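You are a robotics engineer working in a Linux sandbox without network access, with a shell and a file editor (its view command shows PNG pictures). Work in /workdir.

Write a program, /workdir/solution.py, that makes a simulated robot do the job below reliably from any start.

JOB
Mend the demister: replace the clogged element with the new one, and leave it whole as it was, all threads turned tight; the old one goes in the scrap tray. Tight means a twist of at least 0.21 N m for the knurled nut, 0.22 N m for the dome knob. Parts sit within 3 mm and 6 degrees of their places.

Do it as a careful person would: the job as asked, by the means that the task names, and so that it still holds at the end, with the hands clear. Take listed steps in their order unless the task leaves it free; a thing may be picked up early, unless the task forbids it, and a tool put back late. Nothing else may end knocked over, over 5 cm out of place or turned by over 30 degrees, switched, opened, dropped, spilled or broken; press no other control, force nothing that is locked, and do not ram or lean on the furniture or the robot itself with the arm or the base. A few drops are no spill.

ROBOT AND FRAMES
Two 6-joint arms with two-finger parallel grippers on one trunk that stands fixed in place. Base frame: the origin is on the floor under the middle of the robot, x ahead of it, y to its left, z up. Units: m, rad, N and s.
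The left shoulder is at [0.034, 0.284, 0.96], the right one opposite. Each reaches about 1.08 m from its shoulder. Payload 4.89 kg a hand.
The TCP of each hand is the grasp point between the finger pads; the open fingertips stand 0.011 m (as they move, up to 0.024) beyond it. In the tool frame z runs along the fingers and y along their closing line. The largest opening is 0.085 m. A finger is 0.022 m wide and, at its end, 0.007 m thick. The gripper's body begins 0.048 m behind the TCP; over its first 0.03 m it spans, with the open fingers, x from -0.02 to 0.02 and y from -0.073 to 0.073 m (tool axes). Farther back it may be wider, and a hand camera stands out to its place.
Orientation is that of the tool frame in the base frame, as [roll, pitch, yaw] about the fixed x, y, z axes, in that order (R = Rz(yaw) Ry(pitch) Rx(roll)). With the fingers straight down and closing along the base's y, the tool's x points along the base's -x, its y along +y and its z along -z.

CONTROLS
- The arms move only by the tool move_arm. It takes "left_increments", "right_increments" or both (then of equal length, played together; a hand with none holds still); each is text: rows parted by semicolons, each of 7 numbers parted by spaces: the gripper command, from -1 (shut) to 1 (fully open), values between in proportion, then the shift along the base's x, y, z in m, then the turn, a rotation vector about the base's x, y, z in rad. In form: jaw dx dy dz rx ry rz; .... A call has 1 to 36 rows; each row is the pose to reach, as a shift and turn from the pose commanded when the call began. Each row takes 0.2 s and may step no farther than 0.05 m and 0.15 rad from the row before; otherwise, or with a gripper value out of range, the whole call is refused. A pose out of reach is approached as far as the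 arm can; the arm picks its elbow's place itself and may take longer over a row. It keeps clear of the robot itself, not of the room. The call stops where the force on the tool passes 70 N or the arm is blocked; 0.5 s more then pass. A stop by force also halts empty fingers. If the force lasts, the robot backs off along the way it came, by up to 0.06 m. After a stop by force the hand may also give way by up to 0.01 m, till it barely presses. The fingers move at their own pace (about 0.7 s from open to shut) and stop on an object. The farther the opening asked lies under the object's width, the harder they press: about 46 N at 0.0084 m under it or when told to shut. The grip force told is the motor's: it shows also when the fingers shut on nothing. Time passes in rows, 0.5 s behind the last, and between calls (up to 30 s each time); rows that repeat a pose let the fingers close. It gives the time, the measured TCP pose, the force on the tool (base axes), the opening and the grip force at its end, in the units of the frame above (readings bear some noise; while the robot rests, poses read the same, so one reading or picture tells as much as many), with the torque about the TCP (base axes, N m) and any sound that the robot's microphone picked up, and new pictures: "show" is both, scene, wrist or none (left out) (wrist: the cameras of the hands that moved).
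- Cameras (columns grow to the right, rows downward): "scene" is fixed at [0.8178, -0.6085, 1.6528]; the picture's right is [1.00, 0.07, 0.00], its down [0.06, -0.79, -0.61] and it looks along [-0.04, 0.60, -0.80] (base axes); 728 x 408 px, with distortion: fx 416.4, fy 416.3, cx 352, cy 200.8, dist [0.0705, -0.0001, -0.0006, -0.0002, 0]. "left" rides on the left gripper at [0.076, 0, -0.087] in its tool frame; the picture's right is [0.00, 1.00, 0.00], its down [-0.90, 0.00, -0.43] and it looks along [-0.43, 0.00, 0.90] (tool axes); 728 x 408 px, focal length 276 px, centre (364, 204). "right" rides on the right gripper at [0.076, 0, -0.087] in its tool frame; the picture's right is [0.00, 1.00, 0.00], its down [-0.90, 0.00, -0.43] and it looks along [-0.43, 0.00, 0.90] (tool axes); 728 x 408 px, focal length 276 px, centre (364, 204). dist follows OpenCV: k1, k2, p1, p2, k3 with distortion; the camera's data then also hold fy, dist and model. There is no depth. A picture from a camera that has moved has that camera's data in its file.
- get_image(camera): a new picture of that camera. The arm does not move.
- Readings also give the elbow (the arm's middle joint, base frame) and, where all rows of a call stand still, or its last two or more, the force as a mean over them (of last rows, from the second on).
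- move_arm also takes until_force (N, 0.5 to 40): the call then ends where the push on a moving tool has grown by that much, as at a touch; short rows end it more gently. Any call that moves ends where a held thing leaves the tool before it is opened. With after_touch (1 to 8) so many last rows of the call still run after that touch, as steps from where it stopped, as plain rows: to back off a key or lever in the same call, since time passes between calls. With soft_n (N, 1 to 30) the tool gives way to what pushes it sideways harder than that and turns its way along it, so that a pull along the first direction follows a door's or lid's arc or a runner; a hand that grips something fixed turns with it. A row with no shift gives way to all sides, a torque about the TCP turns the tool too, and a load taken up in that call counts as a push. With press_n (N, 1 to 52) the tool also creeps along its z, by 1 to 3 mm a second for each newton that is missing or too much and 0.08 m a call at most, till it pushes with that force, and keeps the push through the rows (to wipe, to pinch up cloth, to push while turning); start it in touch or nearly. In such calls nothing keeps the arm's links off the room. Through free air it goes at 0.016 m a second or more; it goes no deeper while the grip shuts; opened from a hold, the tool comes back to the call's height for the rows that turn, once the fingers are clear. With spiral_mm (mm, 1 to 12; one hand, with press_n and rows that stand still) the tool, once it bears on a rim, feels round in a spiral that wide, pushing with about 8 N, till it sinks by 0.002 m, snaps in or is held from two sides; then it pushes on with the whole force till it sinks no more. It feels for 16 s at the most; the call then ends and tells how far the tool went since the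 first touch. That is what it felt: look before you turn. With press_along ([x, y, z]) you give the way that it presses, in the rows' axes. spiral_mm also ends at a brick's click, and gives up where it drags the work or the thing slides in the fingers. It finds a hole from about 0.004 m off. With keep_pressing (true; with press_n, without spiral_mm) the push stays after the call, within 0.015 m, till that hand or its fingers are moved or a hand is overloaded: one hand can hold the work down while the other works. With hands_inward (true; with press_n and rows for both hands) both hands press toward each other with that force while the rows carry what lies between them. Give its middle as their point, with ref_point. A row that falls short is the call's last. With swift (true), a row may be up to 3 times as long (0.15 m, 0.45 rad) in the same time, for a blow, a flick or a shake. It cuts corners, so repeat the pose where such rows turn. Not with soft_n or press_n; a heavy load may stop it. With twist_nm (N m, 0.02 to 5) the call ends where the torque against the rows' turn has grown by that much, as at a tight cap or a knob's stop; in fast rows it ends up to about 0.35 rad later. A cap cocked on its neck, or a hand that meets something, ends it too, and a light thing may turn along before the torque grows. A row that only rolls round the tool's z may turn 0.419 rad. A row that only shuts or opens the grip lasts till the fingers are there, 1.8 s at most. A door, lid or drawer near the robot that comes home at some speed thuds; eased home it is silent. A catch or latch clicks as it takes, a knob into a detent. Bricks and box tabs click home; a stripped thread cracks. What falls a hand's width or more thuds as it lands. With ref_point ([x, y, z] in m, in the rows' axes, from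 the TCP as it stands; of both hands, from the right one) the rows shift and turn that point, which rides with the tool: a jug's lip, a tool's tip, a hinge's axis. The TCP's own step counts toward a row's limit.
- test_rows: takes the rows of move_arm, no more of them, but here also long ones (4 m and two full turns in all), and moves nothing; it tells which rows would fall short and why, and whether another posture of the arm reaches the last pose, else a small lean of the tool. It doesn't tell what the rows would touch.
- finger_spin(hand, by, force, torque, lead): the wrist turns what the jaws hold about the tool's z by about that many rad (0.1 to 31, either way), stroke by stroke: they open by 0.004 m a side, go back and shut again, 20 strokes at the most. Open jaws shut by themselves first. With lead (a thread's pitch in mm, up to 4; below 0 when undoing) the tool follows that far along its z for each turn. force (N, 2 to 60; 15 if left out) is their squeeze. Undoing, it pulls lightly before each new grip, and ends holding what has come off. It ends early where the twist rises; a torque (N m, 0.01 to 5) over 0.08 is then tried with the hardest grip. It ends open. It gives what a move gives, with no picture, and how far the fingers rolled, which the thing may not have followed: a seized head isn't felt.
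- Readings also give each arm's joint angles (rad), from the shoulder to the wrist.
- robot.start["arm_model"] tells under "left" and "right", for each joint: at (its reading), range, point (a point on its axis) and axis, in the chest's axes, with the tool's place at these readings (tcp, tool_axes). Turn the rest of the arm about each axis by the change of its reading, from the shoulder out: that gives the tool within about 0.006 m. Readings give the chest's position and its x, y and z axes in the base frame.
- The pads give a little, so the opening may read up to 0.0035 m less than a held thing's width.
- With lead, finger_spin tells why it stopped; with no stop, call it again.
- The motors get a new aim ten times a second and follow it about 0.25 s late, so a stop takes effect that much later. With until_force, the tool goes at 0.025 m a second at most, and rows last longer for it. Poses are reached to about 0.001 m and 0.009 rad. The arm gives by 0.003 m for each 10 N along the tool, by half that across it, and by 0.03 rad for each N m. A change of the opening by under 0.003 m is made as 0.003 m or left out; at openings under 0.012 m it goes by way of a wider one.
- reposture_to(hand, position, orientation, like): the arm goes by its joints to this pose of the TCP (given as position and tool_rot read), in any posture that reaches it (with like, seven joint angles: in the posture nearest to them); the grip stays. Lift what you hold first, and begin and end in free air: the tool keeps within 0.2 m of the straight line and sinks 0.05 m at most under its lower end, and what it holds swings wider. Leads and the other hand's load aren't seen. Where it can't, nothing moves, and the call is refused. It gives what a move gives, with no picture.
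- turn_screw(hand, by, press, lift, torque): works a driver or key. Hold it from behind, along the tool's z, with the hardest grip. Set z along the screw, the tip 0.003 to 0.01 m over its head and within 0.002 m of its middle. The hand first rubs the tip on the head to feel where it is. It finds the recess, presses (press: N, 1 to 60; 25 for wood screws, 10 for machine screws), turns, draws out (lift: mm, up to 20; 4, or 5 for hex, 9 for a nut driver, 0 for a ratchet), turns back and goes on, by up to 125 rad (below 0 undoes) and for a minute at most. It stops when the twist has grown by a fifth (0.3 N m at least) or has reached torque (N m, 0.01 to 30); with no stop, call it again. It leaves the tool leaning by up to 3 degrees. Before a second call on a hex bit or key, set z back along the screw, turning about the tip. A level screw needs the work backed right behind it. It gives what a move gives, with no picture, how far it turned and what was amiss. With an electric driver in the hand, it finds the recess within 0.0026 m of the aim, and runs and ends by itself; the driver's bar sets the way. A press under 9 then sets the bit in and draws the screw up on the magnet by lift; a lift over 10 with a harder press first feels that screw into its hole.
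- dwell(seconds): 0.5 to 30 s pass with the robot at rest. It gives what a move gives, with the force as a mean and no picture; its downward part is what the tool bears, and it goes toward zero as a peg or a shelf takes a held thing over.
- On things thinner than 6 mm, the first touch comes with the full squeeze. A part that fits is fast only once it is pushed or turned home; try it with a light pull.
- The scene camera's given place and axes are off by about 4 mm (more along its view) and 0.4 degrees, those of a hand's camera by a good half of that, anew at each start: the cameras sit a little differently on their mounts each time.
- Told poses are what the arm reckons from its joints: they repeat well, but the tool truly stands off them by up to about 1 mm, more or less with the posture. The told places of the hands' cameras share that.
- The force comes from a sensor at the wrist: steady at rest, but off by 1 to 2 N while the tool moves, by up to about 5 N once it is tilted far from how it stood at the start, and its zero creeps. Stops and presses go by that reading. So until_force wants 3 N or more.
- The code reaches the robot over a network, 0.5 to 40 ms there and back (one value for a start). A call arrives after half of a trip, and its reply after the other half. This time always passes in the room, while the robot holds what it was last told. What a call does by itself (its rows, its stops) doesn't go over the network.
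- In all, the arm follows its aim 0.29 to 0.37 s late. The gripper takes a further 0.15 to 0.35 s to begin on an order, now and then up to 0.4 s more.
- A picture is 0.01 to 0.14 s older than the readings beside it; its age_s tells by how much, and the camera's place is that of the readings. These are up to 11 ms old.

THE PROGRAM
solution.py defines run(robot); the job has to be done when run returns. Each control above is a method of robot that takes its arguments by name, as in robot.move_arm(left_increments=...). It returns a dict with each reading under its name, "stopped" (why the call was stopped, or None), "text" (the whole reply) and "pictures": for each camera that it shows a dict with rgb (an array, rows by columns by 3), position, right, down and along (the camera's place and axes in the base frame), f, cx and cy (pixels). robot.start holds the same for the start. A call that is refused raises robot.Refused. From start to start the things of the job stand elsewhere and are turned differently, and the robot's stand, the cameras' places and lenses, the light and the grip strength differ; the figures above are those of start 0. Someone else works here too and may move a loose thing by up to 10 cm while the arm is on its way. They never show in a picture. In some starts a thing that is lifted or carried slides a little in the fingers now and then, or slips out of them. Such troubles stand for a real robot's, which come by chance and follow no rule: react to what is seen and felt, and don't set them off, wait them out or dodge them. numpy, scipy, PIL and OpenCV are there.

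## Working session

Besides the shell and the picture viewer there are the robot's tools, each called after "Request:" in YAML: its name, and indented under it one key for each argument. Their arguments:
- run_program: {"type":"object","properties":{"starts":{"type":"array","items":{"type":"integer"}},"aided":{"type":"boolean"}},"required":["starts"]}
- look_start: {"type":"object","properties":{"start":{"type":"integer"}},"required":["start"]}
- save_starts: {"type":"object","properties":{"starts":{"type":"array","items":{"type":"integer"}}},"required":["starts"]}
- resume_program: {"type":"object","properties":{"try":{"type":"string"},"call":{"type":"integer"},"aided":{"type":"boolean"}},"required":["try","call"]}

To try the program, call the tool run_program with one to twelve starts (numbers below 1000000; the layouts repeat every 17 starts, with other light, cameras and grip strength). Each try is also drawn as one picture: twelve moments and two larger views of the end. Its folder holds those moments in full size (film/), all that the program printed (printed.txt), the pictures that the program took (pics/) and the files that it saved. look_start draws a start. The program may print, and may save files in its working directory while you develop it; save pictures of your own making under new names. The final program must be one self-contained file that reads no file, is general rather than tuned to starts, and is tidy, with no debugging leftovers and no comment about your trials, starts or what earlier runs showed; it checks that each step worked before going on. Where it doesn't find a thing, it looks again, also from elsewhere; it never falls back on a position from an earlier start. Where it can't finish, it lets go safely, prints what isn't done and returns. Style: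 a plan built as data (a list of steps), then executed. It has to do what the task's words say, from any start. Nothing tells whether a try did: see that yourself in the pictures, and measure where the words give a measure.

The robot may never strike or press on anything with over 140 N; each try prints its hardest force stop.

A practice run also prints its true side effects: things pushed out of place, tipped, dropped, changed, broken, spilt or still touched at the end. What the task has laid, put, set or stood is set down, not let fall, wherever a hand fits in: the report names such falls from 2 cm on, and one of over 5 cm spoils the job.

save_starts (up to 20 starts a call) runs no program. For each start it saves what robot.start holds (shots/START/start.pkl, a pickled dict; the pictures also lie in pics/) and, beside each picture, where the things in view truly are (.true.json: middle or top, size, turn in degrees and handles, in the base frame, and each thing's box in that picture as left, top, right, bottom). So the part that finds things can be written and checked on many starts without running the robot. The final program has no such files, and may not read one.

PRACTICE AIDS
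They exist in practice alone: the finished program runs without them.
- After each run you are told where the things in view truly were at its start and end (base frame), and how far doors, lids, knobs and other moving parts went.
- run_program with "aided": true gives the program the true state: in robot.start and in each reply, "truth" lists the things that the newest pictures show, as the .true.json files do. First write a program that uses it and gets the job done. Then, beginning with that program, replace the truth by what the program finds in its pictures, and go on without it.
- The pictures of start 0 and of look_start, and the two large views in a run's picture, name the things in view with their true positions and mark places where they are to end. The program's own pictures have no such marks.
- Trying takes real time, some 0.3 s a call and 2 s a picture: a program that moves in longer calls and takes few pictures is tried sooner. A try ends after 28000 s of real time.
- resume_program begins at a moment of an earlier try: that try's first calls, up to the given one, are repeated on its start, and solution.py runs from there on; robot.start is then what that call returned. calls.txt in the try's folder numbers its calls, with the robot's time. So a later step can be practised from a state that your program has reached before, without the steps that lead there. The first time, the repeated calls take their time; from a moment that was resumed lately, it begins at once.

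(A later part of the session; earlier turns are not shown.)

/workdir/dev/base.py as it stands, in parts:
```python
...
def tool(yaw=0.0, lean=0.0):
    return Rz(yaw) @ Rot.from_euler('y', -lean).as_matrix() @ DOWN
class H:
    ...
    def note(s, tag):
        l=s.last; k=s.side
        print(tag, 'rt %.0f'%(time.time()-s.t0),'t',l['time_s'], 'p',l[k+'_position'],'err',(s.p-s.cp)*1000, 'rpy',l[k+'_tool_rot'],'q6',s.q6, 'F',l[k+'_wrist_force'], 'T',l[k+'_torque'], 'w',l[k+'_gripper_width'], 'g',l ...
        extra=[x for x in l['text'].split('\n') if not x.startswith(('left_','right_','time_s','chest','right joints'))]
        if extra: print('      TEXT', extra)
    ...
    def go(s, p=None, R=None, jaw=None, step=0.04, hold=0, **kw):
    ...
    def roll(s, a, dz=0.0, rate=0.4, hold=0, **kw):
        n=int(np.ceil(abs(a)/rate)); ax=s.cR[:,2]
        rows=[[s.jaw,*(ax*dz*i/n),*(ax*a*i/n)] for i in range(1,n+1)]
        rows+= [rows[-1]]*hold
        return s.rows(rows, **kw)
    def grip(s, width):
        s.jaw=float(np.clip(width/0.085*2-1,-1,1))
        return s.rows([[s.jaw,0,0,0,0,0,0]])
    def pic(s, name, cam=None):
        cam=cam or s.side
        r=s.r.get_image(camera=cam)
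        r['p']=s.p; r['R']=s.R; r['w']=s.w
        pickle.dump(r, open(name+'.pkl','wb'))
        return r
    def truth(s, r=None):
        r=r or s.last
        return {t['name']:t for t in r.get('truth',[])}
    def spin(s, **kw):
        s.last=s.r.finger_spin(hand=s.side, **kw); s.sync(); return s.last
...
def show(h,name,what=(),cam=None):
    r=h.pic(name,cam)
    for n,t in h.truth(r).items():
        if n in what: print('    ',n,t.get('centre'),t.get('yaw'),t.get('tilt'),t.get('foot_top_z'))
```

```bash
cd /workdir && grep finger_spin runs/010_start2/calls.txt; grep -n "spin" dev/e*.py | head; grep -B1 -A2 -i "spin\|rolled" runs/00[2345]_start2/printed.txt | cut -c1-420 | head -40; cat runs/011_start2/printed.txt | cut -c1-260 | sed -n 1,70p
```

```text
5 46.7 s finger_spin
7 85.7 s finger_spin
9 124.6 s finger_spin
11 164.5 s finger_spin
13 204.0 s finger_spin
15 244.5 s finger_spin
17 254.0 s finger_spin
dev/e1.py:10:        h.spin(by=-6.28, force=20, torque=1.0, lead=-1.25); h.note('spin')
runs/002_start2/printed.txt-      TEXT ["right joints allow a turn about the tool's z of: [2.793, -3.316]"]
runs/002_start2/printed.txt:spin t 43.1 p [0.7689, -0.1172, 0.8874] rpy [3.123, -0.011, -1.855] F [0.7, 0.3, -0.1] T [-0.03, 0.1, 0.0] w 0.0 g 28.2 stop the grip shut on nothing
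runs/002_start2/printed.txt:      TEXT ['fingers rolled: -2.129', 'strokes: 2', 'stopped: the grip shut on nothing']
runs/002_start2/printed.txt-{'name': 'dome knob', 'centre': [0.764, -0.085, 0.879], 'size': [0.036, 0.036, 0.021], 'yaw': 8.0, 'tilt': 0, 'foot_top_z': [0.868, 0.889]}
--
runs/003_start2/printed.txt-      TEXT ["right joints allow a turn about the tool's z of: [2.793, -3.316]"]
runs/003_start2/printed.txt:spin t 46.7 p [0.7636, -0.0846, 0.8961] rpy [-3.14, 0.005, 3.131] F [0.2, 0.0, 0.8] T [0.01, 0.02, 0.01] w 0.052 g 0.0 stop None
runs/003_start2/printed.txt:      TEXT ['fingers rolled: -6.283', 'strokes: 4']
runs/003_start2/printed.txt-{'name': 'dome knob', 'centre': [0.764, -0.085, 0.879], 'size': [0.036, 0.036, 0.021], 'yaw': -46.0, 'tilt': 0, 'foot_top_z': [0.869, 0.89]}
runs/003_start2/printed.txt:spin t 85.7 p [0.7635, -0.0846, 0.8966] rpy [3.14, 0.01, 3.128] F [0.2, 0.1, 0.1] T [-0.02, 0.02, 0.01] w 0.052 g 0.1 stop None
runs/003_start2/printed.txt:      TEXT ['fingers rolled: -6.283', 'strokes: 4']
runs/003_start2/printed.txt-{'name': 'dome knob', 'centre': [0.764, -0.085, 0.88], 'size': [0.036, 0.036, 0.021], 'yaw': -46.0, 'tilt': 0, 'foot_top_z': [0.87, 0.891]}
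runs/003_start2/printed.txt:spin t 124.6 p [0.7627, -0.0846, 0.898] rpy [3.14, 0.019, 3.117] F [-0.1, 0.2, 0.6] T [-0.02, -0.01, 0.0] w 0.052 g 0.1 stop None
runs/003_start2/printed.txt:      TEXT ['fingers rolled: -6.283', 'strokes: 4']
runs/003_start2/printed.txt-{'name': 'dome knob', 'centre': [0.764, -0.085, 0.881], 'size': [0.036, 0.036, 0.021], 'yaw': -46.0, 'tilt': 0, 'foot_top_z': [0.871, 0.892]}
runs/003_start2/printed.txt:spin t 164.5 p [0.7633, -0.0847, 0.8994] rpy [3.141, 0.028, 3.112] F [0.3, -0.3, 0.1] T [0.03, 0.04, 0.0] w 0.052 g 0.0 stop None
runs/003_start2/printed.txt:      TEXT ['fingers rolled: -6.283', 'strokes: 4']
runs/003_start2/printed.txt-{'name': 'dome knob', 'centre': [0.764, -0.085, 0.882], 'size': [0.036, 0.036, 0.021], 'yaw': -47.0, 'tilt': 0, 'foot_top_z': [0.872, 0.893]}
runs/003_start2/printed.txt:spin t 204.0 p [0.763, -0.0846, 0.9003] rpy [-3.134, 0.038, 3.116] F [0.6, 0.1, 0.1] T [-0.02, 0.08, 0.01] w 0.052 g 0.0 stop None
runs/003_start2/printed.txt:      TEXT ['fingers rolled: -6.283', 'strokes: 4']
runs/003_start2/printed.txt-{'name': 'dome knob', 'centre': [0.764, -0.085, 0.883], 'size': [0.036, 0.036, 0.021], 'yaw': -46.0, 'tilt': 0, 'foot_top_z': [0.873, 0.894]}
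runs/003_start2/printed.txt:spin t 244.5 p [0.7629, -0.0845, 0.9013] rpy [-3.14, 0.037, 3.108] F [0.6, 0.1, 0.0] T [-0.01, 0.09, 0.0] w 0.052 g 0.2 stop None
runs/003_start2/printed.txt:      TEXT ['fingers rolled: -6.283', 'strokes: 4']
runs/003_start2/printed.txt-{'name': 'dome knob', 'centre': [0.764, -0.085, 0.884], 'size': [0.036, 0.036, 0.021], 'yaw': -46.0, 'tilt': 0, 'foot_top_z': [0.874, 0.895]}
runs/003_start2/printed.txt:spin t 254.0 p [0.7626, -0.0844, 0.9068] rpy [-3.137, -0.035, -0.209] F [0.7, 0.6, -0.4] T [-0.09, 0.1, -0.01] w 0.0348 g 34.4 stop it has come off its thread and is still held
runs/003_start2/printed.txt:      TEXT ['fingers rolled: -2.967', 'strokes: 2', 'stopped: it has come off its thread and is still held']
runs/003_start2/printed.txt-{'name': 'dome knob', 'centre': [0.763, -0.085, 0.89], 'size': [0.036, 0.036, 0.021], 'yaw': 124.0, 'tilt': 4, 'foot_top_z': [0.878, 0.902]}
--
runs/005_start2/printed.txt-above nut rt 39 t 285.6 p [0.7632, -0.085, 0.9297] err [-0.5 -0.2 -0.3] rpy [3.14, 0.0, 3.14] q6 0.272 F [0.6, 0.2, 0.5] T [-0.02, 0.09, 0.0] w 0.0424 g 0.1
runs/005_start2/printed.txt:rolled rt 40 t 287.7 p [0.7632, -0.0851, 0.9296] err [-0.5 -0.3 -0.4] rpy [-3.14, 0.002, 0.507] q6 2.904 F [0.6, 0.0, 0.1] T [-0.01, 0.09, -0.01] w 0.0424 g 0.1
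runs/005_start2/printed.txt-at nut rt 42 t 289.4 p [0.7632, -0.0852, 0.8524] err [-0.5 -0.4 -0.6] rpy [-3.14, 0.002, 0.509] q6 2.902 F [0.8, 0.0, 0.4] T [-0.01, 0.12, 0.01] w 0.0424 g 0.1
runs/005_start2/printed.txt-grip rt 45 t 290.7 p [0.7631, -0.0849, 0.8527] err [-0.6 -0.1 -0.3] rpy [-3.14, 0.002, 0.509] q6 2.902 F [0.1, 1.8, 0.6] T [-0.03, 0.15, 0.01] w 0.028 g 34.7
gripped rt 9 t 527.7 p [0.7643, -0.0844, 0.8579] err [ 0.3  0.6 -1.7] rpy [3.136, 0.007, 0.035] q6 -2.904 F [0.7, 2.9, 0.7] T [-0.01, 0.06, 0.0] w 0.0284 g 34.7
stroke rt 15 t 531.3 p [0.7641, -0.0844, 0.8569] err [ 0.1     0.6    -1.5461] rpy [3.14, 0.004, 0.509] q6 2.906 F [-2.5, 2.2, 0.2] T [-0.11, 0.02, 0.01] w 0.0284 g 34.7
     knurled nut [0.764, -0.085, 0.839] 168.0 0 [0.831, 0.846]
gripped rt 25 t 538.8 p [0.7648, -0.0845, 0.857] err [ 0.8     0.5    -1.4441] rpy [3.137, 0.007, 0.031] q6 -2.901 F [1.0, 2.8, 0.8] T [-0.01, 0.13, 0.01] w 0.028 g 34.6
stroke rt 33 t 542.5 p [0.7644, -0.0842, 0.8557] err [ 0.4     0.8    -1.5902] rpy [3.138, 0.002, 0.511] q6 2.904 F [1.4, 4.1, 0.6] T [-0.07, 0.12, 0.02] w 0.028 g 34.6
     knurled nut [0.764, -0.085, 0.838] -164.0 0 [0.83, 0.845]
gripped rt 44 t 550.2 p [0.7644, -0.0845, 0.8555] err [ 0.4     0.5    -1.7892] rpy [3.135, 0.005, 0.024] q6 -2.892 F [0.7, 3.9, 1.0] T [-0.03, 0.07, -0.01] w 0.028 g 34.7
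stroke rt 52 t 554.7 p [0.7644, -0.0841, 0.8544] err [ 0.4     0.9    -1.7353] rpy [3.14, 0.003, 0.505] q6 2.909 F [-0.3, 3.8, 0.5] T [0.04, -0.08, 0.03] w 0.028 g 34.2
     knurled nut [0.764, -0.085, 0.836] -137.0 0 [0.829, 0.844]
gripped rt 61 t 562.0 p [0.7643, -0.0846, 0.8547] err [ 0.3     0.4    -1.4351] rpy [3.136, 0.007, 0.03] q6 -2.899 F [0.8, 3.7, 1.2] T [-0.1, 0.12, -0.02] w 0.0284 g 35.0
stroke rt 72 t 567.2 p [0.7641, -0.0843, 0.8533] err [ 0.1     0.7    -1.6812] rpy [3.14, 0.002, 0.506] q6 2.908 F [0.8, 3.8, 0.2] T [-0.03, 0.12, 0.02] w 0.0284 g 34.8
     knurled nut [0.764, -0.085, 0.835] -108.0 0 [0.828, 0.843]
gripped rt 82 t 574.6 p [0.7649, -0.0847, 0.8539] err [ 0.9     0.3    -1.0798] rpy [3.14, 0.009, 0.031] q6 -2.901 F [1.2, 2.5, 0.6] T [0.06, 0.17, -0.03] w 0.0284 g 34.8
stroke rt 102 t 582.5 p [0.764, -0.0842, 0.8527] err [ 0.      0.8    -1.1259] rpy [3.14, 0.002, 0.515] q6 2.901 F [1.2, 3.8, 0.6] T [-0.09, 0.14, 0.03] w 0.028 g 35.2
     knurled nut [0.764, -0.085, 0.834] -78.0 0 [0.827, 0.842]
gripped rt 112 t 589.8 p [0.7648, -0.0843, 0.8529] err [ 0.8     0.7    -0.9255] rpy [3.137, 0.009, 0.033] q6 -2.902 F [0.7, 3.7, 0.4] T [-0.1, 0.08, -0.01] w 0.0284 g 34.3
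stroke rt 130 t 597.0 p [0.763, -0.0843, 0.8519] err [0. 0. 0.] rpy [3.138, 0.0, 2.585] q6 0.829 F [0.4, 0.3, 0.8] T [-0.05, 0.24, -0.1] w 0.028 g 34.4
      TEXT ['stopped in row 24 (right hand): the torque grew by the amount asked; the commanded pose is now the measured one']
     knurled nut [0.764, -0.085, 0.833] 71.0 0 [0.826, 0.841]
rest rt 133 t 598.0 p [0.763, -0.0843, 0.8519] err [0. 0. 0.] rpy [3.137, 0.0, 2.588] q6 0.824 F [0.5, -0.7, 0.8] T [0.04, 0.14, -0.09] w 0.028 g 34.3
more rt 136 t 599.3 p [0.763, -0.0843, 0.8519] err [0. 0. 0.] rpy [3.136, 0.0, 2.547] q6 0.867 F [1.0, -0.3, 0.8] T [-0.17, 0.17, 0.08] w 0.028 g 34.3
more rt 139 t 600.6 p [0.763, -0.0843, 0.8519] err [0. 0. 0.] rpy [3.136, 0.0, 2.496] q6 0.918 F [-0.2, -0.9, 1.3] T [-0.07, 0.05, 0.08] w 0.028 g 34.6
more rt 142 t 601.8 p [0.763, -0.0843, 0.8519] err [0. 0. 0.] rpy [3.138, 0.0, 2.444] q6 0.97 F [0.8, 0.8, 0.4] T [0.0, 0.16, 0.06] w 0.028 g 35.5
more rt 145 t 603.1 p [0.763, -0.0843, 0.8518] err [ 0.   0.  -0.1] rpy [3.138, 0.0, 2.4] q6 1.014 F [0.5, 0.1, 1.4] T [-0.04, 0.19, 0.17] w 0.028 g 34.6
more rt 147 t 604.4 p [0.7631, -0.0842, 0.8518] err [ 0.1  0.1 -0.1] rpy [3.138, 0.0, 2.349] q6 1.065 F [0.9, 0.1, 0.9] T [-0.08, 0.25, 0.13] w 0.028 g 35.1
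more rt 150 t 605.6 p [0.7631, -0.0842, 0.8518] err [ 0.1  0.1 -0.1] rpy [3.138, 0.0, 2.301] q6 1.114 F [0.6, 0.3, 0.5] T [-0.02, -0.01, 0.2] w 0.028 g 34.6
more rt 153 t 606.9 p [0.7631, -0.0842, 0.8518] err [ 0.1  0.1 -0.1] rpy [3.14, 0.0, 2.253] q6 1.162 F [0.4, 0.4, 0.3] T [-0.08, 0.01, 0.29] w 0.028 g 34.4
more rt 156 t 608.1 p [0.7631, -0.0841, 0.8518] err [ 0.1  0.2 -0.1] rpy [3.14, 0.002, 2.204] q6 1.21 F [-0.7, 0.3, 1.2] T [0.0, -0.12, 0.24] w 0.028 g 34.7
more rt 160 t 609.4 p [0.7631, -0.0841, 0.8518] err [ 0.1  0.2 -0.1] rpy [3.14, 0.002, 2.156] q6 1.26 F [0.6, 0.9, 0.5] T [-0.04, -0.16, 0.29] w 0.0284 g 34.6
more rt 163 t 610.6 p [0.7631, -0.084, 0.8518] err [ 0.1  0.3 -0.1] rpy [3.14, 0.002, 2.103] q6 1.311 F [0.3, 1.0, 1.0] T [-0.23, 0.35, 0.34] w 0.0284 g 35.0
more rt 166 t 611.9 p [0.7631, -0.084, 0.8517] err [ 0.1  0.3 -0.2] rpy [-3.141, 0.002, 2.058] q6 1.356 F [1.9, 1.1, 0.7] T [-0.04, -0.06, 0.39] w 0.0284 g 34.7
more rt 168 t 613.2 p [0.7632, -0.0839, 0.8517] err [ 0.2  0.4 -0.2] rpy [3.141, 0.001, 2.005] q6 1.41 F [2.5, 1.0, 0.7] T [-0.09, 0.11, 0.34] w 0.0288 g 34.5
open rt 171 t 614.4 p [0.7632, -0.084, 0.8516] err [ 0.2  0.3 -0.3] rpy [3.141, 0.002, 1.995] q6 1.421 F [1.5, 0.6, 0.4] T [-0.11, 0.22, 0.0] w 0.0376 g 0.0
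     knurled nut [0.764, -0.085, 0.833] 47.0 0 [0.826, 0.841]
     filter dome [0.86, -0.3, 0.79] -45.0 0 [0.74, 0.84]
grip rt 183 t 623.5 p [0.8599, -0.3, 0.8456] err [-0.1  0.  -0.4] rpy [3.14, 0.001, -2.867] q6 -0.293 F [0.7, 1.5, 1.0] T [-0.19, 0.2, -0.01] w 0.04 g 35.0
     filter dome [0.86, -0.3, 0.943] -45.0 0 [0.893, 0.993]
     filter dome [0.766, -0.085, 0.844] -45.0 0 [0.794, 0.894]
touch rt 195 t 630.4 p [0.7659, -0.085, 0.8961] err [0. 0. 0.] rpy [3.14, 0.001, -2.867] q6 -0.005 F [-1.9, 0.9, 1.9] T [-0.09, 0.27, 0.0] w 0.04 g 34.9
      TEXT ["stopped in row 3 (right hand): the force on the tool changed by as much as was asked; the commanded pose now lies on the row's line, as far along as the tool got"]
     filter dome [0.766, -0.085, 0.84] -45.0 0 [0.79, 0.89]
spiral rt 202 t 634.1 p [0.7644, -0.0851, 0.8738] err [0. 0. 0.] rpy [3.14, 0.0, -2.869] q6 -0.002 F [0.6, 1.0, -0.8] T [-0.09, 0.31, -0.01] w 0.04 g 34.6
      TEXT ['the right tool went since the first touch: [-0.0005, -0.0001, -0.0216]', 'stopped in row 2 (right hand): it sank and bears again, or is held from two sides; the commanded pose is now the measured one']
     filter dome [0.765, -0.085, 0.818] -45.0 0 [0.768, 0.868]
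     filter dome [0.765, -0.085, 0.818] -45.0 0 [0.768, 0.868]
     dome knob [0.62, -0.031, 0.75] -44.0 0 [0.74, 0.761]
grip rt 214 t 643.5 p [0.6202, -0.0311, 0.7671] err [ 0.2 -0.1 -0.7] rpy [3.14, 0.0, -2.693] q6 -0.04 F [1.2, 0.7, 1.2] T [-0.11, 0.21, -0.01] w 0.0352 g 35.1
     dome knob [0.62, -0.032, 0.913] -45.0 0 [0.902, 0.924]
     dome knob [0.766, -0.085, 0.903] 110.0 0 [0.893, 0.914]
touch rt 228 t 650.9 p [0.7647, -0.0846, 0.9072] err [0. 0. 0.] rpy [3.138, 0.004, 0.0] q6 -2.869 F [0.2, 0.8, 1.2] T [-0.08, 0.2, -0.02] w 0.0352 g 35.2
      TEXT ["stopped in row 6 (right hand): the force on the tool changed by as much as was asked; the commanded pose now lies on the row's line, as far along as the tool got"]
     dome knob [0.766, -0.085, 0.891] 110.0 0 [0.88, 0.901]
turn rt 232 t 652.9 p [0.7639, -0.0842, 0.9039] err [0. 0. 0.] rpy [3.138, -0.006, -1.801] q6 -1.068 F [-1.2, 2.8, 0.4] T [-0.13, 0.16, 0.0] w 0.0352 g 34.9
     dome knob [0.764, -0.086, 0.887] 7.0 0 [0.877, 0.898]
turn rt 237 t 654.8 p [0.7639, -0.0848, 0.9009] err [0. 0. 0.] rpy [-3.138, -0.003, 2.682] q6 0.731 F [-1.7, 0.2, 4.4] T [0.13, -0.01, 0.02] w 0.0352 g 34.2
     dome knob [0.764, -0.085, 0.884] -97.0 0 [0.874, 0.895]
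turn rt 241 t 656.7 p [0.7632, -0.085, 0.9006] err [0. 0. 0.] rpy [-3.135, 0.009, 0.885] q6 2.527 F [-5.4, 0.4, 4.9] T [-0.14, 0.16, 0.03] w 0.0352 g 34.5
     dome knob [0.764, -0.085, 0.884] 160.0 0 [0.873, 0.895]
pull rt 244 t 658.2 p [0.7632, -0.085, 0.9007] err [ 0.   0.  -1.9] rpy [-3.136, 0.01, 0.883] q6 2.531 F [-4.5, 0.7, 1.5] T [-0.19, 0.15, 0.03] w 0.0352 g 35.1
gripped rt 254 t 666.7 p [0.7653, -0.0848, 0.899] err [ 1.3  0.2 -1.6] rpy [-3.138, -0.003, 0.028] q6 -2.899 F [0.7, 2.7, 0.5] T [-0.02, 0.11, 0.0] w 0.0356 g 34.7
stroke rt 262 t 670.4 p [0.7651, -0.0838, 0.8979] err [ 1.1     1.2    -1.7769] rpy [-3.136, -0.009, 0.51] q6 2.902 F [1.5, 4.3, 0.3] T [-0.12, 0.19, 0.03] w 0.0356 g 35.0
     dome knob [0.764, -0.085, 0.883] -173.0 0 [0.873, 0.894]
gripped rt 271 t 677.7 p [0.7654, -0.0845, 0.8982] err [ 1.4     0.5    -1.4767] rpy [-3.138, -0.005, 0.024] q6 -2.896 F [0.6, 1.0, 1.2] T [-0.15, 0.1, -0.01] w 0.0356 g 34.9
stroke rt 279 t 681.9 p [0.7652, -0.0838, 0.897] err [ 1.2     1.2    -1.7536] rpy [-3.136, -0.007, 0.501] q6 2.911 F [1.1, 5.0, 1.0] T [-0.24, 0.09, 0.01] w 0.0356 g 35.2
     dome knob [0.764, -0.085, 0.882] -146.0 0 [0.872, 0.893]
gripped rt 288 t 689.8 p [0.7652, -0.0844, 0.8976] err [ 1.2     0.6    -1.1525] rpy [-3.14, -0.007, 0.028] q6 -2.899 F [0.7, 3.2, 1.4] T [-0.08, 0.12, -0.01] w 0.036 g 35.4
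stroke rt 297 t 694.3 p [0.7647, -0.084, 0.8963] err [ 0.7     1.     -1.5293] rpy [-3.136, -0.009, 0.506] q6 2.904 F [1.4, 3.7, 2.4] T [-0.15, 0.11, 0.02] w 0.036 g 35.2
     dome knob [0.764, -0.085, 0.881] -118.0 0 [0.871, 0.892]
gripped rt 307 t 702.4 p [0.7656, -0.0846, 0.8964] err [ 1.6     0.4    -1.4289] rpy [-3.14, -0.004, 0.026] q6 -2.897 F [1.1, 0.5, 0.9] T [-0.08, 0.16, -0.04] w 0.036 g 34.3
stroke rt 318 t 706.9 p [0.765, -0.0837, 0.8951] err [ 1.      1.3    -1.8057] rpy [-3.138, -0.007, 0.504] q6 2.908 F [1.5, 3.3, 0.9] T [-0.15, 0.11, 0.02] w 0.036 g 34.1
```

```bash
cd /workdir && cp solution.py dev/solution_v1_hook.py && cat > dev/e8.py <<'EOF'
def run(robot):
    h=H(robot,jaw=-1.0)
    nut = robot.start['time_s']>10
    name='knurled nut' if nut else 'dome knob'; lead=1.25 if nut else 1.0
    if not nut:
        T=h.truth(h.pic('s0','scene')); D=np.array(T[name]['centre'][:2])
        d=D-[0.06,-0.42]; phi=np.arctan2(d[1],d[0])
        h.go([*D,0.95],tool(phi),jaw=0.25); h.go([*D,0.8955],hold=1); h.grip(0); h.note('grip'); show(h,'t',[name])
        for i in range(14):
            h.roll(-0.06,hold=1); h.note('undo'); 
            if i%2: show(h,'t',[name])
        h.roll(-1.0,dz=-0.00016); show(h,'t',[name])
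    show(h,'t',[name])
    for tq in (0.1,0.22,0.30,0.36,0.5):
        h.spin(by=6.0 if tq==0.1 else 1.5,force=15,torque=tq,lead=lead); h.note('spin %.2f'%tq); show(h,'t',[name])
    h.grip(0); h.note('grip'); show(h,'t',[name])
    for i in range(16):
        h.roll(-0.06,hold=1); h.note('undo')
        if i%2: show(h,'t',[name])
EOF
cat dev/base.py dev/e8.py > solution.py; python -m py_compile solution.py
```

```text
(no output)
```

Request:
run_program:
  starts: [2]
  aided: true

```text
start 2: the program ran to its end; ended at 110 s after 65 calls; force stops 0; side effects: mf knob is still touched; picture: runs/013_start2/film.png
truly, at the start (base frame, m): element middle [0.755, -0.217, 0.762], turned 129.0 degrees; filter dome middle [0.764, -0.085, 0.818], turned -45.0 degrees; dome knob middle [0.764, -0.085, 0.878], turned -45.0 degrees; scrap tray top [0.955, -0.123, 0.744], turned -59.0 degrees; fire hose cabinet right door middle [0.533, 0.526, 1.1], turned to 0.0 degrees (shut 0.0, open 100.0)
truly, at the end (base frame, m): element middle [0.755, -0.217, 0.762], turned 129.0 degrees; filter dome middle [0.764, -0.085, 0.818], turned -45.0 degrees; dome knob middle [0.764, -0.085, 0.879], turned -27.0 degrees; scrap tray top [0.955, -0.123, 0.744], turned -59.0 degrees; scrap tray middle [0.955, -0.123, 0.755], turned -59.0 degrees; demister leaflet middle [1.105, 0.072, 0.873], turned -30.0 degrees; fire hose cabinet right door middle [0.533, 0.526, 1.1], turned to 0.0 degrees (shut 0.0, open 100.0)
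truly, parts that move: fire hose cabinet right door turns from 0 (shut) to 100 (open) degrees: 0 at the start, 0 to 0 on the way, 0 at the end
5] err [ 0.   0.1 -0.4] rpy [-3.141, 0.002, -2.979] q6 0.11 F [0.2, -1.5, 0.9] T [0.02, -0.11, -0.49] w 0.0352 g 35.3
     dome knob [0.764, -0.085, 0.878] -69.0 0 [0.868, 0.889]
undo rt 201 t 97.5 p [0.7637, -0.0846, 0.8954] err [ 0.   0.1 -0.5] rpy [-3.141, 0.002, -2.92] q6 0.051 F [1.7, -2.1, 0.1] T [0.45, 0.15, -0.45] w 0.0352 g 34.7
undo rt 204 t 98.5 p [0.7637, -0.0846, 0.8954] err [ 0.   0.1 -0.5] rpy [3.14, 0.002, -2.855] q6 -0.014 F [-1.6, 1.7, 0.8] T [-0.31, -0.06, -0.18] w 0.0352 g 34.4
     dome knob [0.764, -0.085, 0.878] -62.0 0 [0.868, 0.889]
undo rt 207 t 99.8 p [0.7637, -0.0846, 0.8954] err [ 0.   0.1 -0.5] rpy [3.138, 0.002, -2.792] q6 -0.079 F [1.3, -1.1, 0.2] T [-0.12, -0.14, -0.25] w 0.0352 g 34.4
undo rt 209 t 100.9 p [0.7637, -0.0846, 0.8954] err [ 0.   0.1 -0.5] rpy [3.138, 0.002, -2.735] q6 -0.134 F [0.7, 0.7, 0.3] T [0.32, 0.33, -0.25] w 0.0352 g 34.7
     dome knob [0.764, -0.085, 0.878] -55.0 0 [0.868, 0.889]
undo rt 212 t 102.0 p [0.7637, -0.0845, 0.8954] err [ 0.   0.2 -0.5] rpy [3.138, 0.002, -2.671] q6 -0.201 F [-1.4, 1.1, 0.8] T [0.22, 0.2, -0.19] w 0.0352 g 34.6
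undo rt 215 t 103.0 p [0.7638, -0.0845, 0.8954] err [ 0.1  0.2 -0.5] rpy [3.138, 0.002, -2.611] q6 -0.26 F [-1.2, 1.3, 1.0] T [0.19, 0.22, -0.14] w 0.0352 g 34.8
     dome knob [0.764, -0.085, 0.878] -48.0 0 [0.868, 0.889]
undo rt 217 t 104.2 p [0.7637, -0.0845, 0.8954] err [ 0.   0.2 -0.5] rpy [3.137, 0.002, -2.55] q6 -0.321 F [0.9, 0.7, 0.4] T [-0.32, -0.13, -0.01] w 0.0352 g 34.6
undo rt 219 t 105.2 p [0.7637, -0.0845, 0.8955] err [ 0.   0.2 -0.4] rpy [3.138, 0.002, -2.487] q6 -0.384 F [0.0, -0.5, 1.1] T [0.22, 0.19, -0.09] w 0.0352 g 34.8
     dome knob [0.764, -0.085, 0.878] -41.0 0 [0.868, 0.889]
undo rt 222 t 106.3 p [0.7637, -0.0845, 0.8955] err [ 0.   0.2 -0.4] rpy [3.138, 0.002, -2.429] q6 -0.442 F [-0.4, -0.4, 0.8] T [0.16, 0.13, -0.08] w 0.0352 g 34.4
undo rt 224 t 107.4 p [0.7637, -0.0845, 0.8955] err [ 0.   0.2 -0.4] rpy [3.138, 0.002, -2.367] q6 -0.504 F [1.5, -0.7, -0.1] T [-0.08, 0.05, -0.04] w 0.0352 g 34.4
     dome knob [0.764, -0.085, 0.878] -34.0 0 [0.868, 0.889]
undo rt 227 t 108.5 p [0.7637, -0.0844, 0.8955] err [ 0.   0.3 -0.4] rpy [3.138, 0.002, -2.311] q6 -0.56 F [1.1, -0.5, 0.1] T [-0.06, 0.1, -0.01] w 0.0352 g 35.0
undo rt 229 t 109.5 p [0.7637, -0.0844, 0.8955] err [ 0.   0.3 -0.4] rpy [3.138, 0.002, -2.246] q6 -0.623 F [-0.2, 0.1, 0.2] T [-0.03, 0.03, -0.03] w 0.0352 g 34.8
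     dome knob [0.764, -0.085, 0.879] -27.0 0 [0.868, 0.889]
```

```bash
cd /workdir && cut -c1-230 runs/013_start2/printed.txt | sed -E 's/err \[[^]]*\] rpy \[[^]]*\]//' | head -62
```

```text
grip rt 9 t 5.7 p [0.7641, -0.0842, 0.8961]  q6 -0.176 F [-0.8, 4.6, 0.5] T [-0.15, -0.01, 0.06] w 0.0352 g 34.7
     dome knob [0.764, -0.085, 0.878] -45.0 0 [0.868, 0.889]
undo rt 12 t 6.8 p [0.7641, -0.0841, 0.8961]  q6 -0.229 F [-2.2, 2.3, 1.9] T [-0.05, 0.08, -0.1] w 0.0352 g 34.6
undo rt 15 t 7.8 p [0.764, -0.0841, 0.8961]  q6 -0.291 F [-0.3, 4.9, 2.2] T [-0.06, 0.06, -0.08] w 0.0352 g 35.0
     dome knob [0.764, -0.085, 0.878] -39.0 0 [0.868, 0.889]
undo rt 18 t 9.0 p [0.764, -0.0841, 0.8961]  q6 -0.353 F [-0.7, 5.3, 1.6] T [-0.19, -0.02, -0.04] w 0.0352 g 35.0
undo rt 20 t 10.0 p [0.7639, -0.084, 0.8962]  q6 -0.412 F [-0.3, 4.6, 1.3] T [-0.08, 0.05, -0.05] w 0.0352 g 34.8
     dome knob [0.764, -0.085, 0.878] -32.0 0 [0.868, 0.889]
undo rt 23 t 11.1 p [0.7639, -0.084, 0.8962]  q6 -0.473 F [-0.5, 4.3, 1.4] T [0.03, 0.03, -0.03] w 0.0352 g 34.9
undo rt 26 t 12.2 p [0.7639, -0.084, 0.8962]  q6 -0.529 F [-0.2, 5.0, 1.4] T [-0.08, 0.09, -0.03] w 0.0352 g 35.1
     dome knob [0.764, -0.085, 0.879] -25.0 0 [0.868, 0.889]
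undo rt 30 t 13.3 p [0.7638, -0.0839, 0.8962]  q6 -0.595 F [-0.1, 4.7, 1.6] T [0.01, 0.05, -0.02] w 0.0352 g 34.6
undo rt 32 t 14.4 p [0.7638, -0.0839, 0.8962]  q6 -0.653 F [-0.7, 4.8, 1.9] T [-0.02, -0.02, -0.03] w 0.0352 g 35.1
     dome knob [0.764, -0.085, 0.879] -18.0 0 [0.868, 0.889]
undo rt 36 t 15.5 p [0.7637, -0.0839, 0.8962]  q6 -0.714 F [-0.7, 4.6, 1.7] T [-0.01, -0.03, -0.02] w 0.0352 g 35.1
undo rt 39 t 16.6 p [0.7637, -0.0838, 0.8962]  q6 -0.77 F [-0.4, 5.2, 1.2] T [-0.05, 0.04, -0.03] w 0.0352 g 35.2
     dome knob [0.764, -0.085, 0.879] -12.0 0 [0.868, 0.889]
undo rt 43 t 17.7 p [0.7636, -0.0838, 0.8962]  q6 -0.834 F [-0.7, 4.7, 1.0] T [-0.04, -0.02, -0.03] w 0.0352 g 34.7
undo rt 45 t 18.7 p [0.7637, -0.0837, 0.8962]  q6 -0.894 F [-0.1, 4.8, 0.9] T [0.03, 0.04, -0.03] w 0.0352 g 34.8
     dome knob [0.764, -0.085, 0.879] -5.0 0 [0.868, 0.889]
undo rt 49 t 19.8 p [0.7636, -0.0837, 0.8962]  q6 -0.951 F [-0.6, 4.4, 1.9] T [0.01, 0.02, -0.04] w 0.0352 g 34.8
undo rt 52 t 20.9 p [0.7636, -0.084, 0.8962]  q6 -1.009 F [-0.7, 4.3, 2.2] T [0.0, 0.05, -0.02] w 0.0352 g 35.2
     dome knob [0.764, -0.085, 0.879] 1.0 0 [0.868, 0.889]
     dome knob [0.764, -0.085, 0.879] 59.0 0 [0.868, 0.889]
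     dome knob [0.764, -0.085, 0.879] 59.0 0 [0.868, 0.889]
spin 0.10 rt 91 t 37.8 p [0.7635, -0.0846, 0.8961]  q6 -0.229 F [0.2, -0.2, 0.0] T [0.04, 0.01, -0.01] w 0.052 g 0.1
      TEXT ['fingers rolled: 1.396', 'strokes: 3', 'stopped: the twist at the wrist rose to the torque asked for']
     dome knob [0.764, -0.085, 0.878] -45.0 0 [0.868, 0.889]
spin 0.22 rt 114 t 51.2 p [0.7635, -0.0845, 0.8962]  q6 -0.002 F [0.0, 0.2, 0.4] T [-0.02, -0.01, 0.0] w 0.052 g 0.0
      TEXT ['fingers rolled: 0.14', 'strokes: 2', 'stopped: the twist at the wrist rose to the torque asked for']
     dome knob [0.764, -0.085, 0.878] -59.0 0 [0.868, 0.889]
spin 0.30 rt 136 t 64.2 p [0.7635, -0.0845, 0.896]  q6 0.024 F [0.2, 0.0, 0.0] T [0.0, 0.02, 0.0] w 0.052 g 0.0
      TEXT ['fingers rolled: 0.0', 'strokes: 2', 'stopped: the twist at the wrist rose to the torque asked for']
     dome knob [0.764, -0.085, 0.878] -62.0 0 [0.868, 0.889]
spin 0.36 rt 160 t 77.0 p [0.7636, -0.0846, 0.8959]  q6 0.061 F [0.1, -0.1, 0.2] T [0.01, 0.0, 0.01] w 0.052 g 0.0
      TEXT ['fingers rolled: 0.0', 'strokes: 2', 'stopped: the twist at the wrist rose to the torque asked for']
     dome knob [0.764, -0.085, 0.878] -64.0 0 [0.868, 0.889]
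spin 0.50 rt 182 t 90.5 p [0.7637, -0.0847, 0.8959]  q6 0.335 F [-0.2, 0.2, 0.3] T [-0.03, -0.03, 0.0] w 0.052 g 0.0
      TEXT ['fingers rolled: 0.122', 'strokes: 2', 'stopped: the twist at the wrist rose to the torque asked for']
     dome knob [0.764, -0.085, 0.878] -80.0 0 [0.868, 0.889]
grip rt 186 t 92.0 p [0.7637, -0.0847, 0.8959]  q6 0.335 F [-1.2, -0.9, 1.1] T [0.44, 0.03, -0.19] w 0.0348 g 34.9
     dome knob [0.764, -0.085, 0.878] -80.0 0 [0.868, 0.889]
undo rt 190 t 93.1 p [0.7637, -0.0846, 0.8958]  q6 0.298 F [0.2, 1.1, 0.0] T [0.36, 0.09, -0.51] w 0.0348 g 35.1
undo rt 192 t 94.2 p [0.7637, -0.0846, 0.8957]  q6 0.236 F [0.5, 2.7, 0.2] T [-0.36, 0.06, -0.34] w 0.0352 g 34.8
     dome knob [0.764, -0.085, 0.878] -75.0 0 [0.868, 0.889]
undo rt 195 t 95.3 p [0.7637, -0.0846, 0.8956]  q6 0.171 F [0.6, 2.1, -0.2] T [0.27, 0.23, -0.39] w 0.0352 g 35.0
undo rt 198 t 96.4 p [0.7637, -0.0846, 0.8955]  q6 0.11 F [0.2, -1.5, 0.9] T [0.02, -0.11, -0.49] w 0.0352 g 35.3
     dome knob [0.764, -0.085, 0.878] -69.0 0 [0.868, 0.889]
undo rt 201 t 97.5 p [0.7637, -0.0846, 0.8954]  q6 0.051 F [1.7, -2.1, 0.1] T [0.45, 0.15, -0.45] w 0.0352 g 34.7
undo rt 204 t 98.5 p [0.7637, -0.0846, 0.8954]  q6 -0.014 F [-1.6, 1.7, 0.8] T [-0.31, -0.06, -0.18] w 0.0352 g 34.4
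     dome knob [0.764, -0.085, 0.878] -62.0 0 [0.868, 0.889]
undo rt 207 t 99.8 p [0.7637, -0.0846, 0.8954]  q6 -0.079 F [1.3, -1.1, 0.2] T [-0.12, -0.14, -0.25] w 0.0352 g 34.4
undo rt 209 t 100.9 p [0.7637, -0.0846, 0.8954]  q6 -0.134 F [0.7, 0.7, 0.3] T [0.32, 0.33, -0.25] w 0.0352 g 34.7
     dome knob [0.764, -0.085, 0.878] -55.0 0 [0.868, 0.889]
undo rt 212 t 102.0 p [0.7637, -0.0845, 0.8954]  q6 -0.201 F [-1.4, 1.1, 0.8] T [0.22, 0.2, -0.19] w 0.0352 g 34.6
undo rt 215 t 103.0 p [0.7638, -0.0845, 0.8954]  q6 -0.26 F [-1.2, 1.3, 1.0] T [0.19, 0.22, -0.14] w 0.0352 g 34.8
     dome knob [0.764, -0.085, 0.878] -48.0 0 [0.868, 0.889]
undo rt 217 t 104.2 p [0.7637, -0.0845, 0.8954]  q6 -0.321 F [0.9, 0.7, 0.4] T [-0.32, -0.13, -0.01] w 0.0352 g 34.6
undo rt 219 t 105.2 p [0.7637, -0.0845, 0.8955]  q6 -0.384 F [0.0, -0.5, 1.1] T [0.22, 0.19, -0.09] w 0.0352 g 34.8
     dome knob [0.764, -0.085, 0.878] -41.0 0 [0.868, 0.889]
undo rt 222 t 106.3 p [0.7637, -0.0845, 0.8955]  q6 -0.442 F [-0.4, -0.4, 0.8] T [0.16, 0.13, -0.08] w 0.0352 g 34.4
undo rt 224 t 107.4 p [0.7637, -0.0845, 0.8955]  q6 -0.504 F [1.5, -0.7, -0.1] T [-0.08, 0.05, -0.04] w 0.0352 g 34.4
```

Request:
resume_program:
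  try: "012_start36"
  call: 240
  aided: true

```text
start 36: the program ran to its end; ended at 562 s after 37 calls; force stops 0; side effects: mf nut is still touched; picture: runs/014_start36/film.png
truly, at the start (base frame, m): element middle [0.755, -0.217, 0.762], turned 129.0 degrees; filter dome middle [0.764, -0.085, 0.818], turned -45.0 degrees; dome knob middle [0.764, -0.085, 0.878], turned -45.0 degrees; scrap tray top [0.955, -0.124, 0.744], turned -59.0 degrees; fire hose cabinet right door middle [0.533, 0.526, 1.1], turned to 0.0 degrees (shut 0.0, open 100.0)
truly, at the end (base frame, m): element middle [0.763, -0.085, 0.79], turned 121.0 degrees; clamp plate middle [0.763, -0.085, 0.819], turned -37.0 degrees; filter dome middle [0.859, -0.291, 0.79], turned -60.0 degrees; knurled nut middle [0.764, -0.085, 0.834], turned 108.0 degrees; dome knob middle [0.654, 0.005, 0.75], turned 125.0 degrees; clogged element middle [0.953, -0.125, 0.766], turned -50.0 degrees; scrap tray middle [0.955, -0.123, 0.755], turned -59.0 degrees; fire hose cabinet right door middle [0.533, 0.526, 1.1], turned to 0.0 degrees (shut 0.0, open 100.0); demister leaflet middle [1.105, 0.072, 0.873], turned -30.0 degrees
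truly, parts that move: fire hose cabinet right door turns from 0 (shut) to 100 (open) degrees: 0 at the start, 0 to 0 on the way, 0 at the end
41, -0.085, 0.8528] err [0.1 0.  0. ] rpy [3.141, -0.004, 2.522] q6 0.89 F [-0.8, 2.0, 0.7] T [-0.12, -0.23, -0.18] w 0.0283 g 43.5
     knurled nut [0.764, -0.085, 0.833] 66.0 0 [0.826, 0.841]
undo rt 224 t 550.1 p [0.7641, -0.0849, 0.8528] err [0.1 0.1 0. ] rpy [3.141, -0.003, 2.583] q6 0.829 F [-1.7, 1.7, 0.5] T [-0.01, -0.24, -0.14] w 0.0283 g 43.6
undo rt 227 t 551.2 p [0.7641, -0.0849, 0.8528] err [0.1 0.1 0. ] rpy [-3.142, -0.003, 2.646] q6 0.768 F [-2.2, 1.3, 1.0] T [-0.07, -0.22, -0.11] w 0.0283 g 43.5
     knurled nut [0.764, -0.085, 0.833] 73.0 0 [0.826, 0.841]
undo rt 232 t 552.3 p [0.7641, -0.0849, 0.8529] err [0.1 0.1 0.1] rpy [3.142, -0.003, 2.702] q6 0.71 F [-0.7, 0.7, 0.4] T [-0.22, -0.11, -0.05] w 0.0283 g 43.6
undo rt 236 t 553.4 p [0.7641, -0.0849, 0.8529] err [0.1 0.1 0.1] rpy [3.142, -0.004, 2.764] q6 0.649 F [-0.7, 2.0, 0.4] T [-0.14, -0.11, -0.06] w 0.0283 g 44.0
     knurled nut [0.764, -0.085, 0.833] 80.0 0 [0.826, 0.841]
undo rt 241 t 554.5 p [0.7641, -0.0849, 0.8529] err [0.1 0.1 0.1] rpy [-3.142, -0.004, 2.824] q6 0.588 F [-1.0, 1.0, 0.0] T [-0.22, -0.19, -0.01] w 0.0283 g 43.6
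undo rt 244 t 555.6 p [0.7641, -0.0849, 0.8529] err [0.1 0.1 0.1] rpy [3.141, -0.004, 2.887] q6 0.527 F [-1.2, 0.6, 0.7] T [0.05, -0.12, -0.07] w 0.0283 g 43.4
     knurled nut [0.764, -0.085, 0.833] 87.0 0 [0.826, 0.841]
undo rt 250 t 556.8 p [0.7641, -0.0849, 0.8529] err [0.1 0.1 0.1] rpy [3.141, -0.004, 2.948] q6 0.466 F [-1.3, -0.4, 0.7] T [-0.09, -0.17, -0.06] w 0.0283 g 43.5
undo rt 254 t 557.9 p [0.7641, -0.0849, 0.8529] err [0.1 0.1 0.1] rpy [-3.142, -0.004, 3.008] q6 0.405 F [-1.3, 0.6, 0.5] T [0.06, -0.12, -0.04] w 0.0283 g 43.8
     knurled nut [0.764, -0.085, 0.833] 95.0 0 [0.826, 0.841]
undo rt 260 t 559.0 p [0.7641, -0.0849, 0.8529] err [0.1 0.1 0.1] rpy [-3.141, -0.004, 3.063] q6 0.349 F [-0.6, 0.4, 0.6] T [0.07, -0.05, -0.04] w 0.0283 g 43.8
undo rt 265 t 560.1 p [0.7641, -0.0849, 0.8529] err [0.1 0.1 0.1] rpy [3.14, -0.003, 3.128] q6 0.284 F [-1.1, 0.2, 0.9] T [-0.15, -0.14, -0.04] w 0.0283 g 43.3
     knurled nut [0.764, -0.085, 0.833] 101.0 0 [0.826, 0.841]
undo rt 270 t 561.2 p [0.7641, -0.0849, 0.8529] err [0.1 0.1 0.1] rpy [3.14, -0.003, -3.093] q6 0.222 F [-1.5, 0.7, 0.5] T [-0.23, -0.22, -0.02] w 0.0283 g 43.2
undo rt 274 t 562.3 p [0.7641, -0.0849, 0.8529] err [0.1 0.1 0.1] rpy [3.14, -0.004, -3.039] q6 0.169 F [-1.5, 0.1, 0.6] T [-0.01, -0.16, -0.04] w 0.0283 g 43.6
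     knurled nut [0.764, -0.085, 0.834] 108.0 0 [0.826, 0.841]
```

```bash
cd /workdir && cut -c1-230 runs/014_start36/printed.txt | sed -E 's/err \[[^]]*\] rpy \[[^]]*\]//' | head -34
```

```text
     knurled nut [0.764, -0.085, 0.834] -108.0 0 [0.827, 0.842]
spin 0.10 rt 47 t 485.2 p [0.764, -0.0848, 0.8531]  q6 -0.73 F [-1.1, 0.8, 0.3] T [-0.11, -0.13, -0.01] w 0.043 g 0.0
      TEXT ['fingers rolled: 3.124', 'strokes: 3', 'stopped: the twist at the wrist rose to the torque asked for']
     knurled nut [0.764, -0.085, 0.833] 72.0 0 [0.826, 0.841]
spin 0.22 rt 82 t 498.7 p [0.764, -0.0848, 0.8532]  q6 -0.63 F [-0.6, 0.3, 0.3] T [-0.06, -0.07, -0.01] w 0.042 g 0.0
      TEXT ['fingers rolled: 0.0', 'strokes: 2', 'stopped: the twist at the wrist rose to the torque asked for']
     knurled nut [0.764, -0.085, 0.833] 66.0 0 [0.826, 0.841]
spin 0.30 rt 114 t 511.8 p [0.764, -0.0848, 0.8532]  q6 -0.548 F [-1.1, 0.6, 0.5] T [-0.08, -0.14, -0.01] w 0.0423 g 0.2
      TEXT ['fingers rolled: 0.0', 'strokes: 2', 'stopped: the twist at the wrist rose to the torque asked for']
     knurled nut [0.764, -0.085, 0.833] 60.0 0 [0.826, 0.841]
spin 0.36 rt 148 t 524.5 p [0.764, -0.0848, 0.8532]  q6 -0.428 F [-0.9, 0.7, 0.6] T [-0.1, -0.13, 0.0] w 0.0423 g 0.1
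      TEXT ['fingers rolled: 0.0', 'strokes: 2', 'stopped: the twist at the wrist rose to the torque asked for']
     knurled nut [0.764, -0.085, 0.833] 55.0 0 [0.826, 0.841]
spin 0.50 rt 195 t 542.3 p [0.764, -0.085, 0.8528]  q6 1.122 F [-1.0, 0.2, 0.0] T [-0.04, -0.14, -0.01] w 0.0423 g 0.0
      TEXT ['fingers rolled: 1.501', 'strokes: 3']
     knurled nut [0.764, -0.085, 0.833] 54.0 0 [0.826, 0.841]
grip rt 203 t 544.5 p [0.764, -0.0849, 0.8528]  q6 1.124 F [-2.0, 0.3, 0.9] T [0.09, -0.3, -0.11] w 0.0283 g 43.7
     knurled nut [0.764, -0.085, 0.833] 54.0 0 [0.826, 0.841]
undo rt 208 t 545.6 p [0.7641, -0.085, 0.8528]  q6 1.079 F [-2.7, 0.0, 1.3] T [0.02, -0.18, -0.46] w 0.0283 g 44.3
undo rt 211 t 546.7 p [0.7641, -0.085, 0.8528]  q6 1.016 F [-2.6, 0.0, 1.7] T [0.15, -0.15, -0.35] w 0.0283 g 44.1
     knurled nut [0.764, -0.085, 0.833] 59.0 0 [0.826, 0.841]
undo rt 216 t 547.8 p [0.7641, -0.085, 0.8528]  q6 0.955 F [-0.3, 0.4, 0.4] T [-0.26, -0.01, -0.2] w 0.0283 g 43.8
undo rt 219 t 548.9 p [0.7641, -0.085, 0.8528]  q6 0.89 F [-0.8, 2.0, 0.7] T [-0.12, -0.23, -0.18] w 0.0283 g 43.5
     knurled nut [0.764, -0.085, 0.833] 66.0 0 [0.826, 0.841]
undo rt 224 t 550.1 p [0.7641, -0.0849, 0.8528]  q6 0.829 F [-1.7, 1.7, 0.5] T [-0.01, -0.24, -0.14] w 0.0283 g 43.6
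undo rt 227 t 551.2 p [0.7641, -0.0849, 0.8528]  q6 0.768 F [-2.2, 1.3, 1.0] T [-0.07, -0.22, -0.11] w 0.0283 g 43.5
     knurled nut [0.764, -0.085, 0.833] 73.0 0 [0.826, 0.841]
undo rt 232 t 552.3 p [0.7641, -0.0849, 0.8529]  q6 0.71 F [-0.7, 0.7, 0.4] T [-0.22, -0.11, -0.05] w 0.0283 g 43.6
undo rt 236 t 553.4 p [0.7641, -0.0849, 0.8529]  q6 0.649 F [-0.7, 2.0, 0.4] T [-0.14, -0.11, -0.06] w 0.0283 g 44.0
     knurled nut [0.764, -0.085, 0.833] 80.0 0 [0.826, 0.841]
undo rt 241 t 554.5 p [0.7641, -0.0849, 0.8529]  q6 0.588 F [-1.0, 1.0, 0.0] T [-0.22, -0.19, -0.01] w 0.0283 g 43.6
undo rt 244 t 555.6 p [0.7641, -0.0849, 0.8529]  q6 0.527 F [-1.2, 0.6, 0.7] T [0.05, -0.12, -0.07] w 0.0283 g 43.4
     knurled nut [0.764, -0.085, 0.833] 87.0 0 [0.826, 0.841]
undo rt 250 t 556.8 p [0.7641, -0.0849, 0.8529]  q6 0.466 F [-1.3, -0.4, 0.7] T [-0.09, -0.17, -0.06] w 0.0283 g 43.5
```

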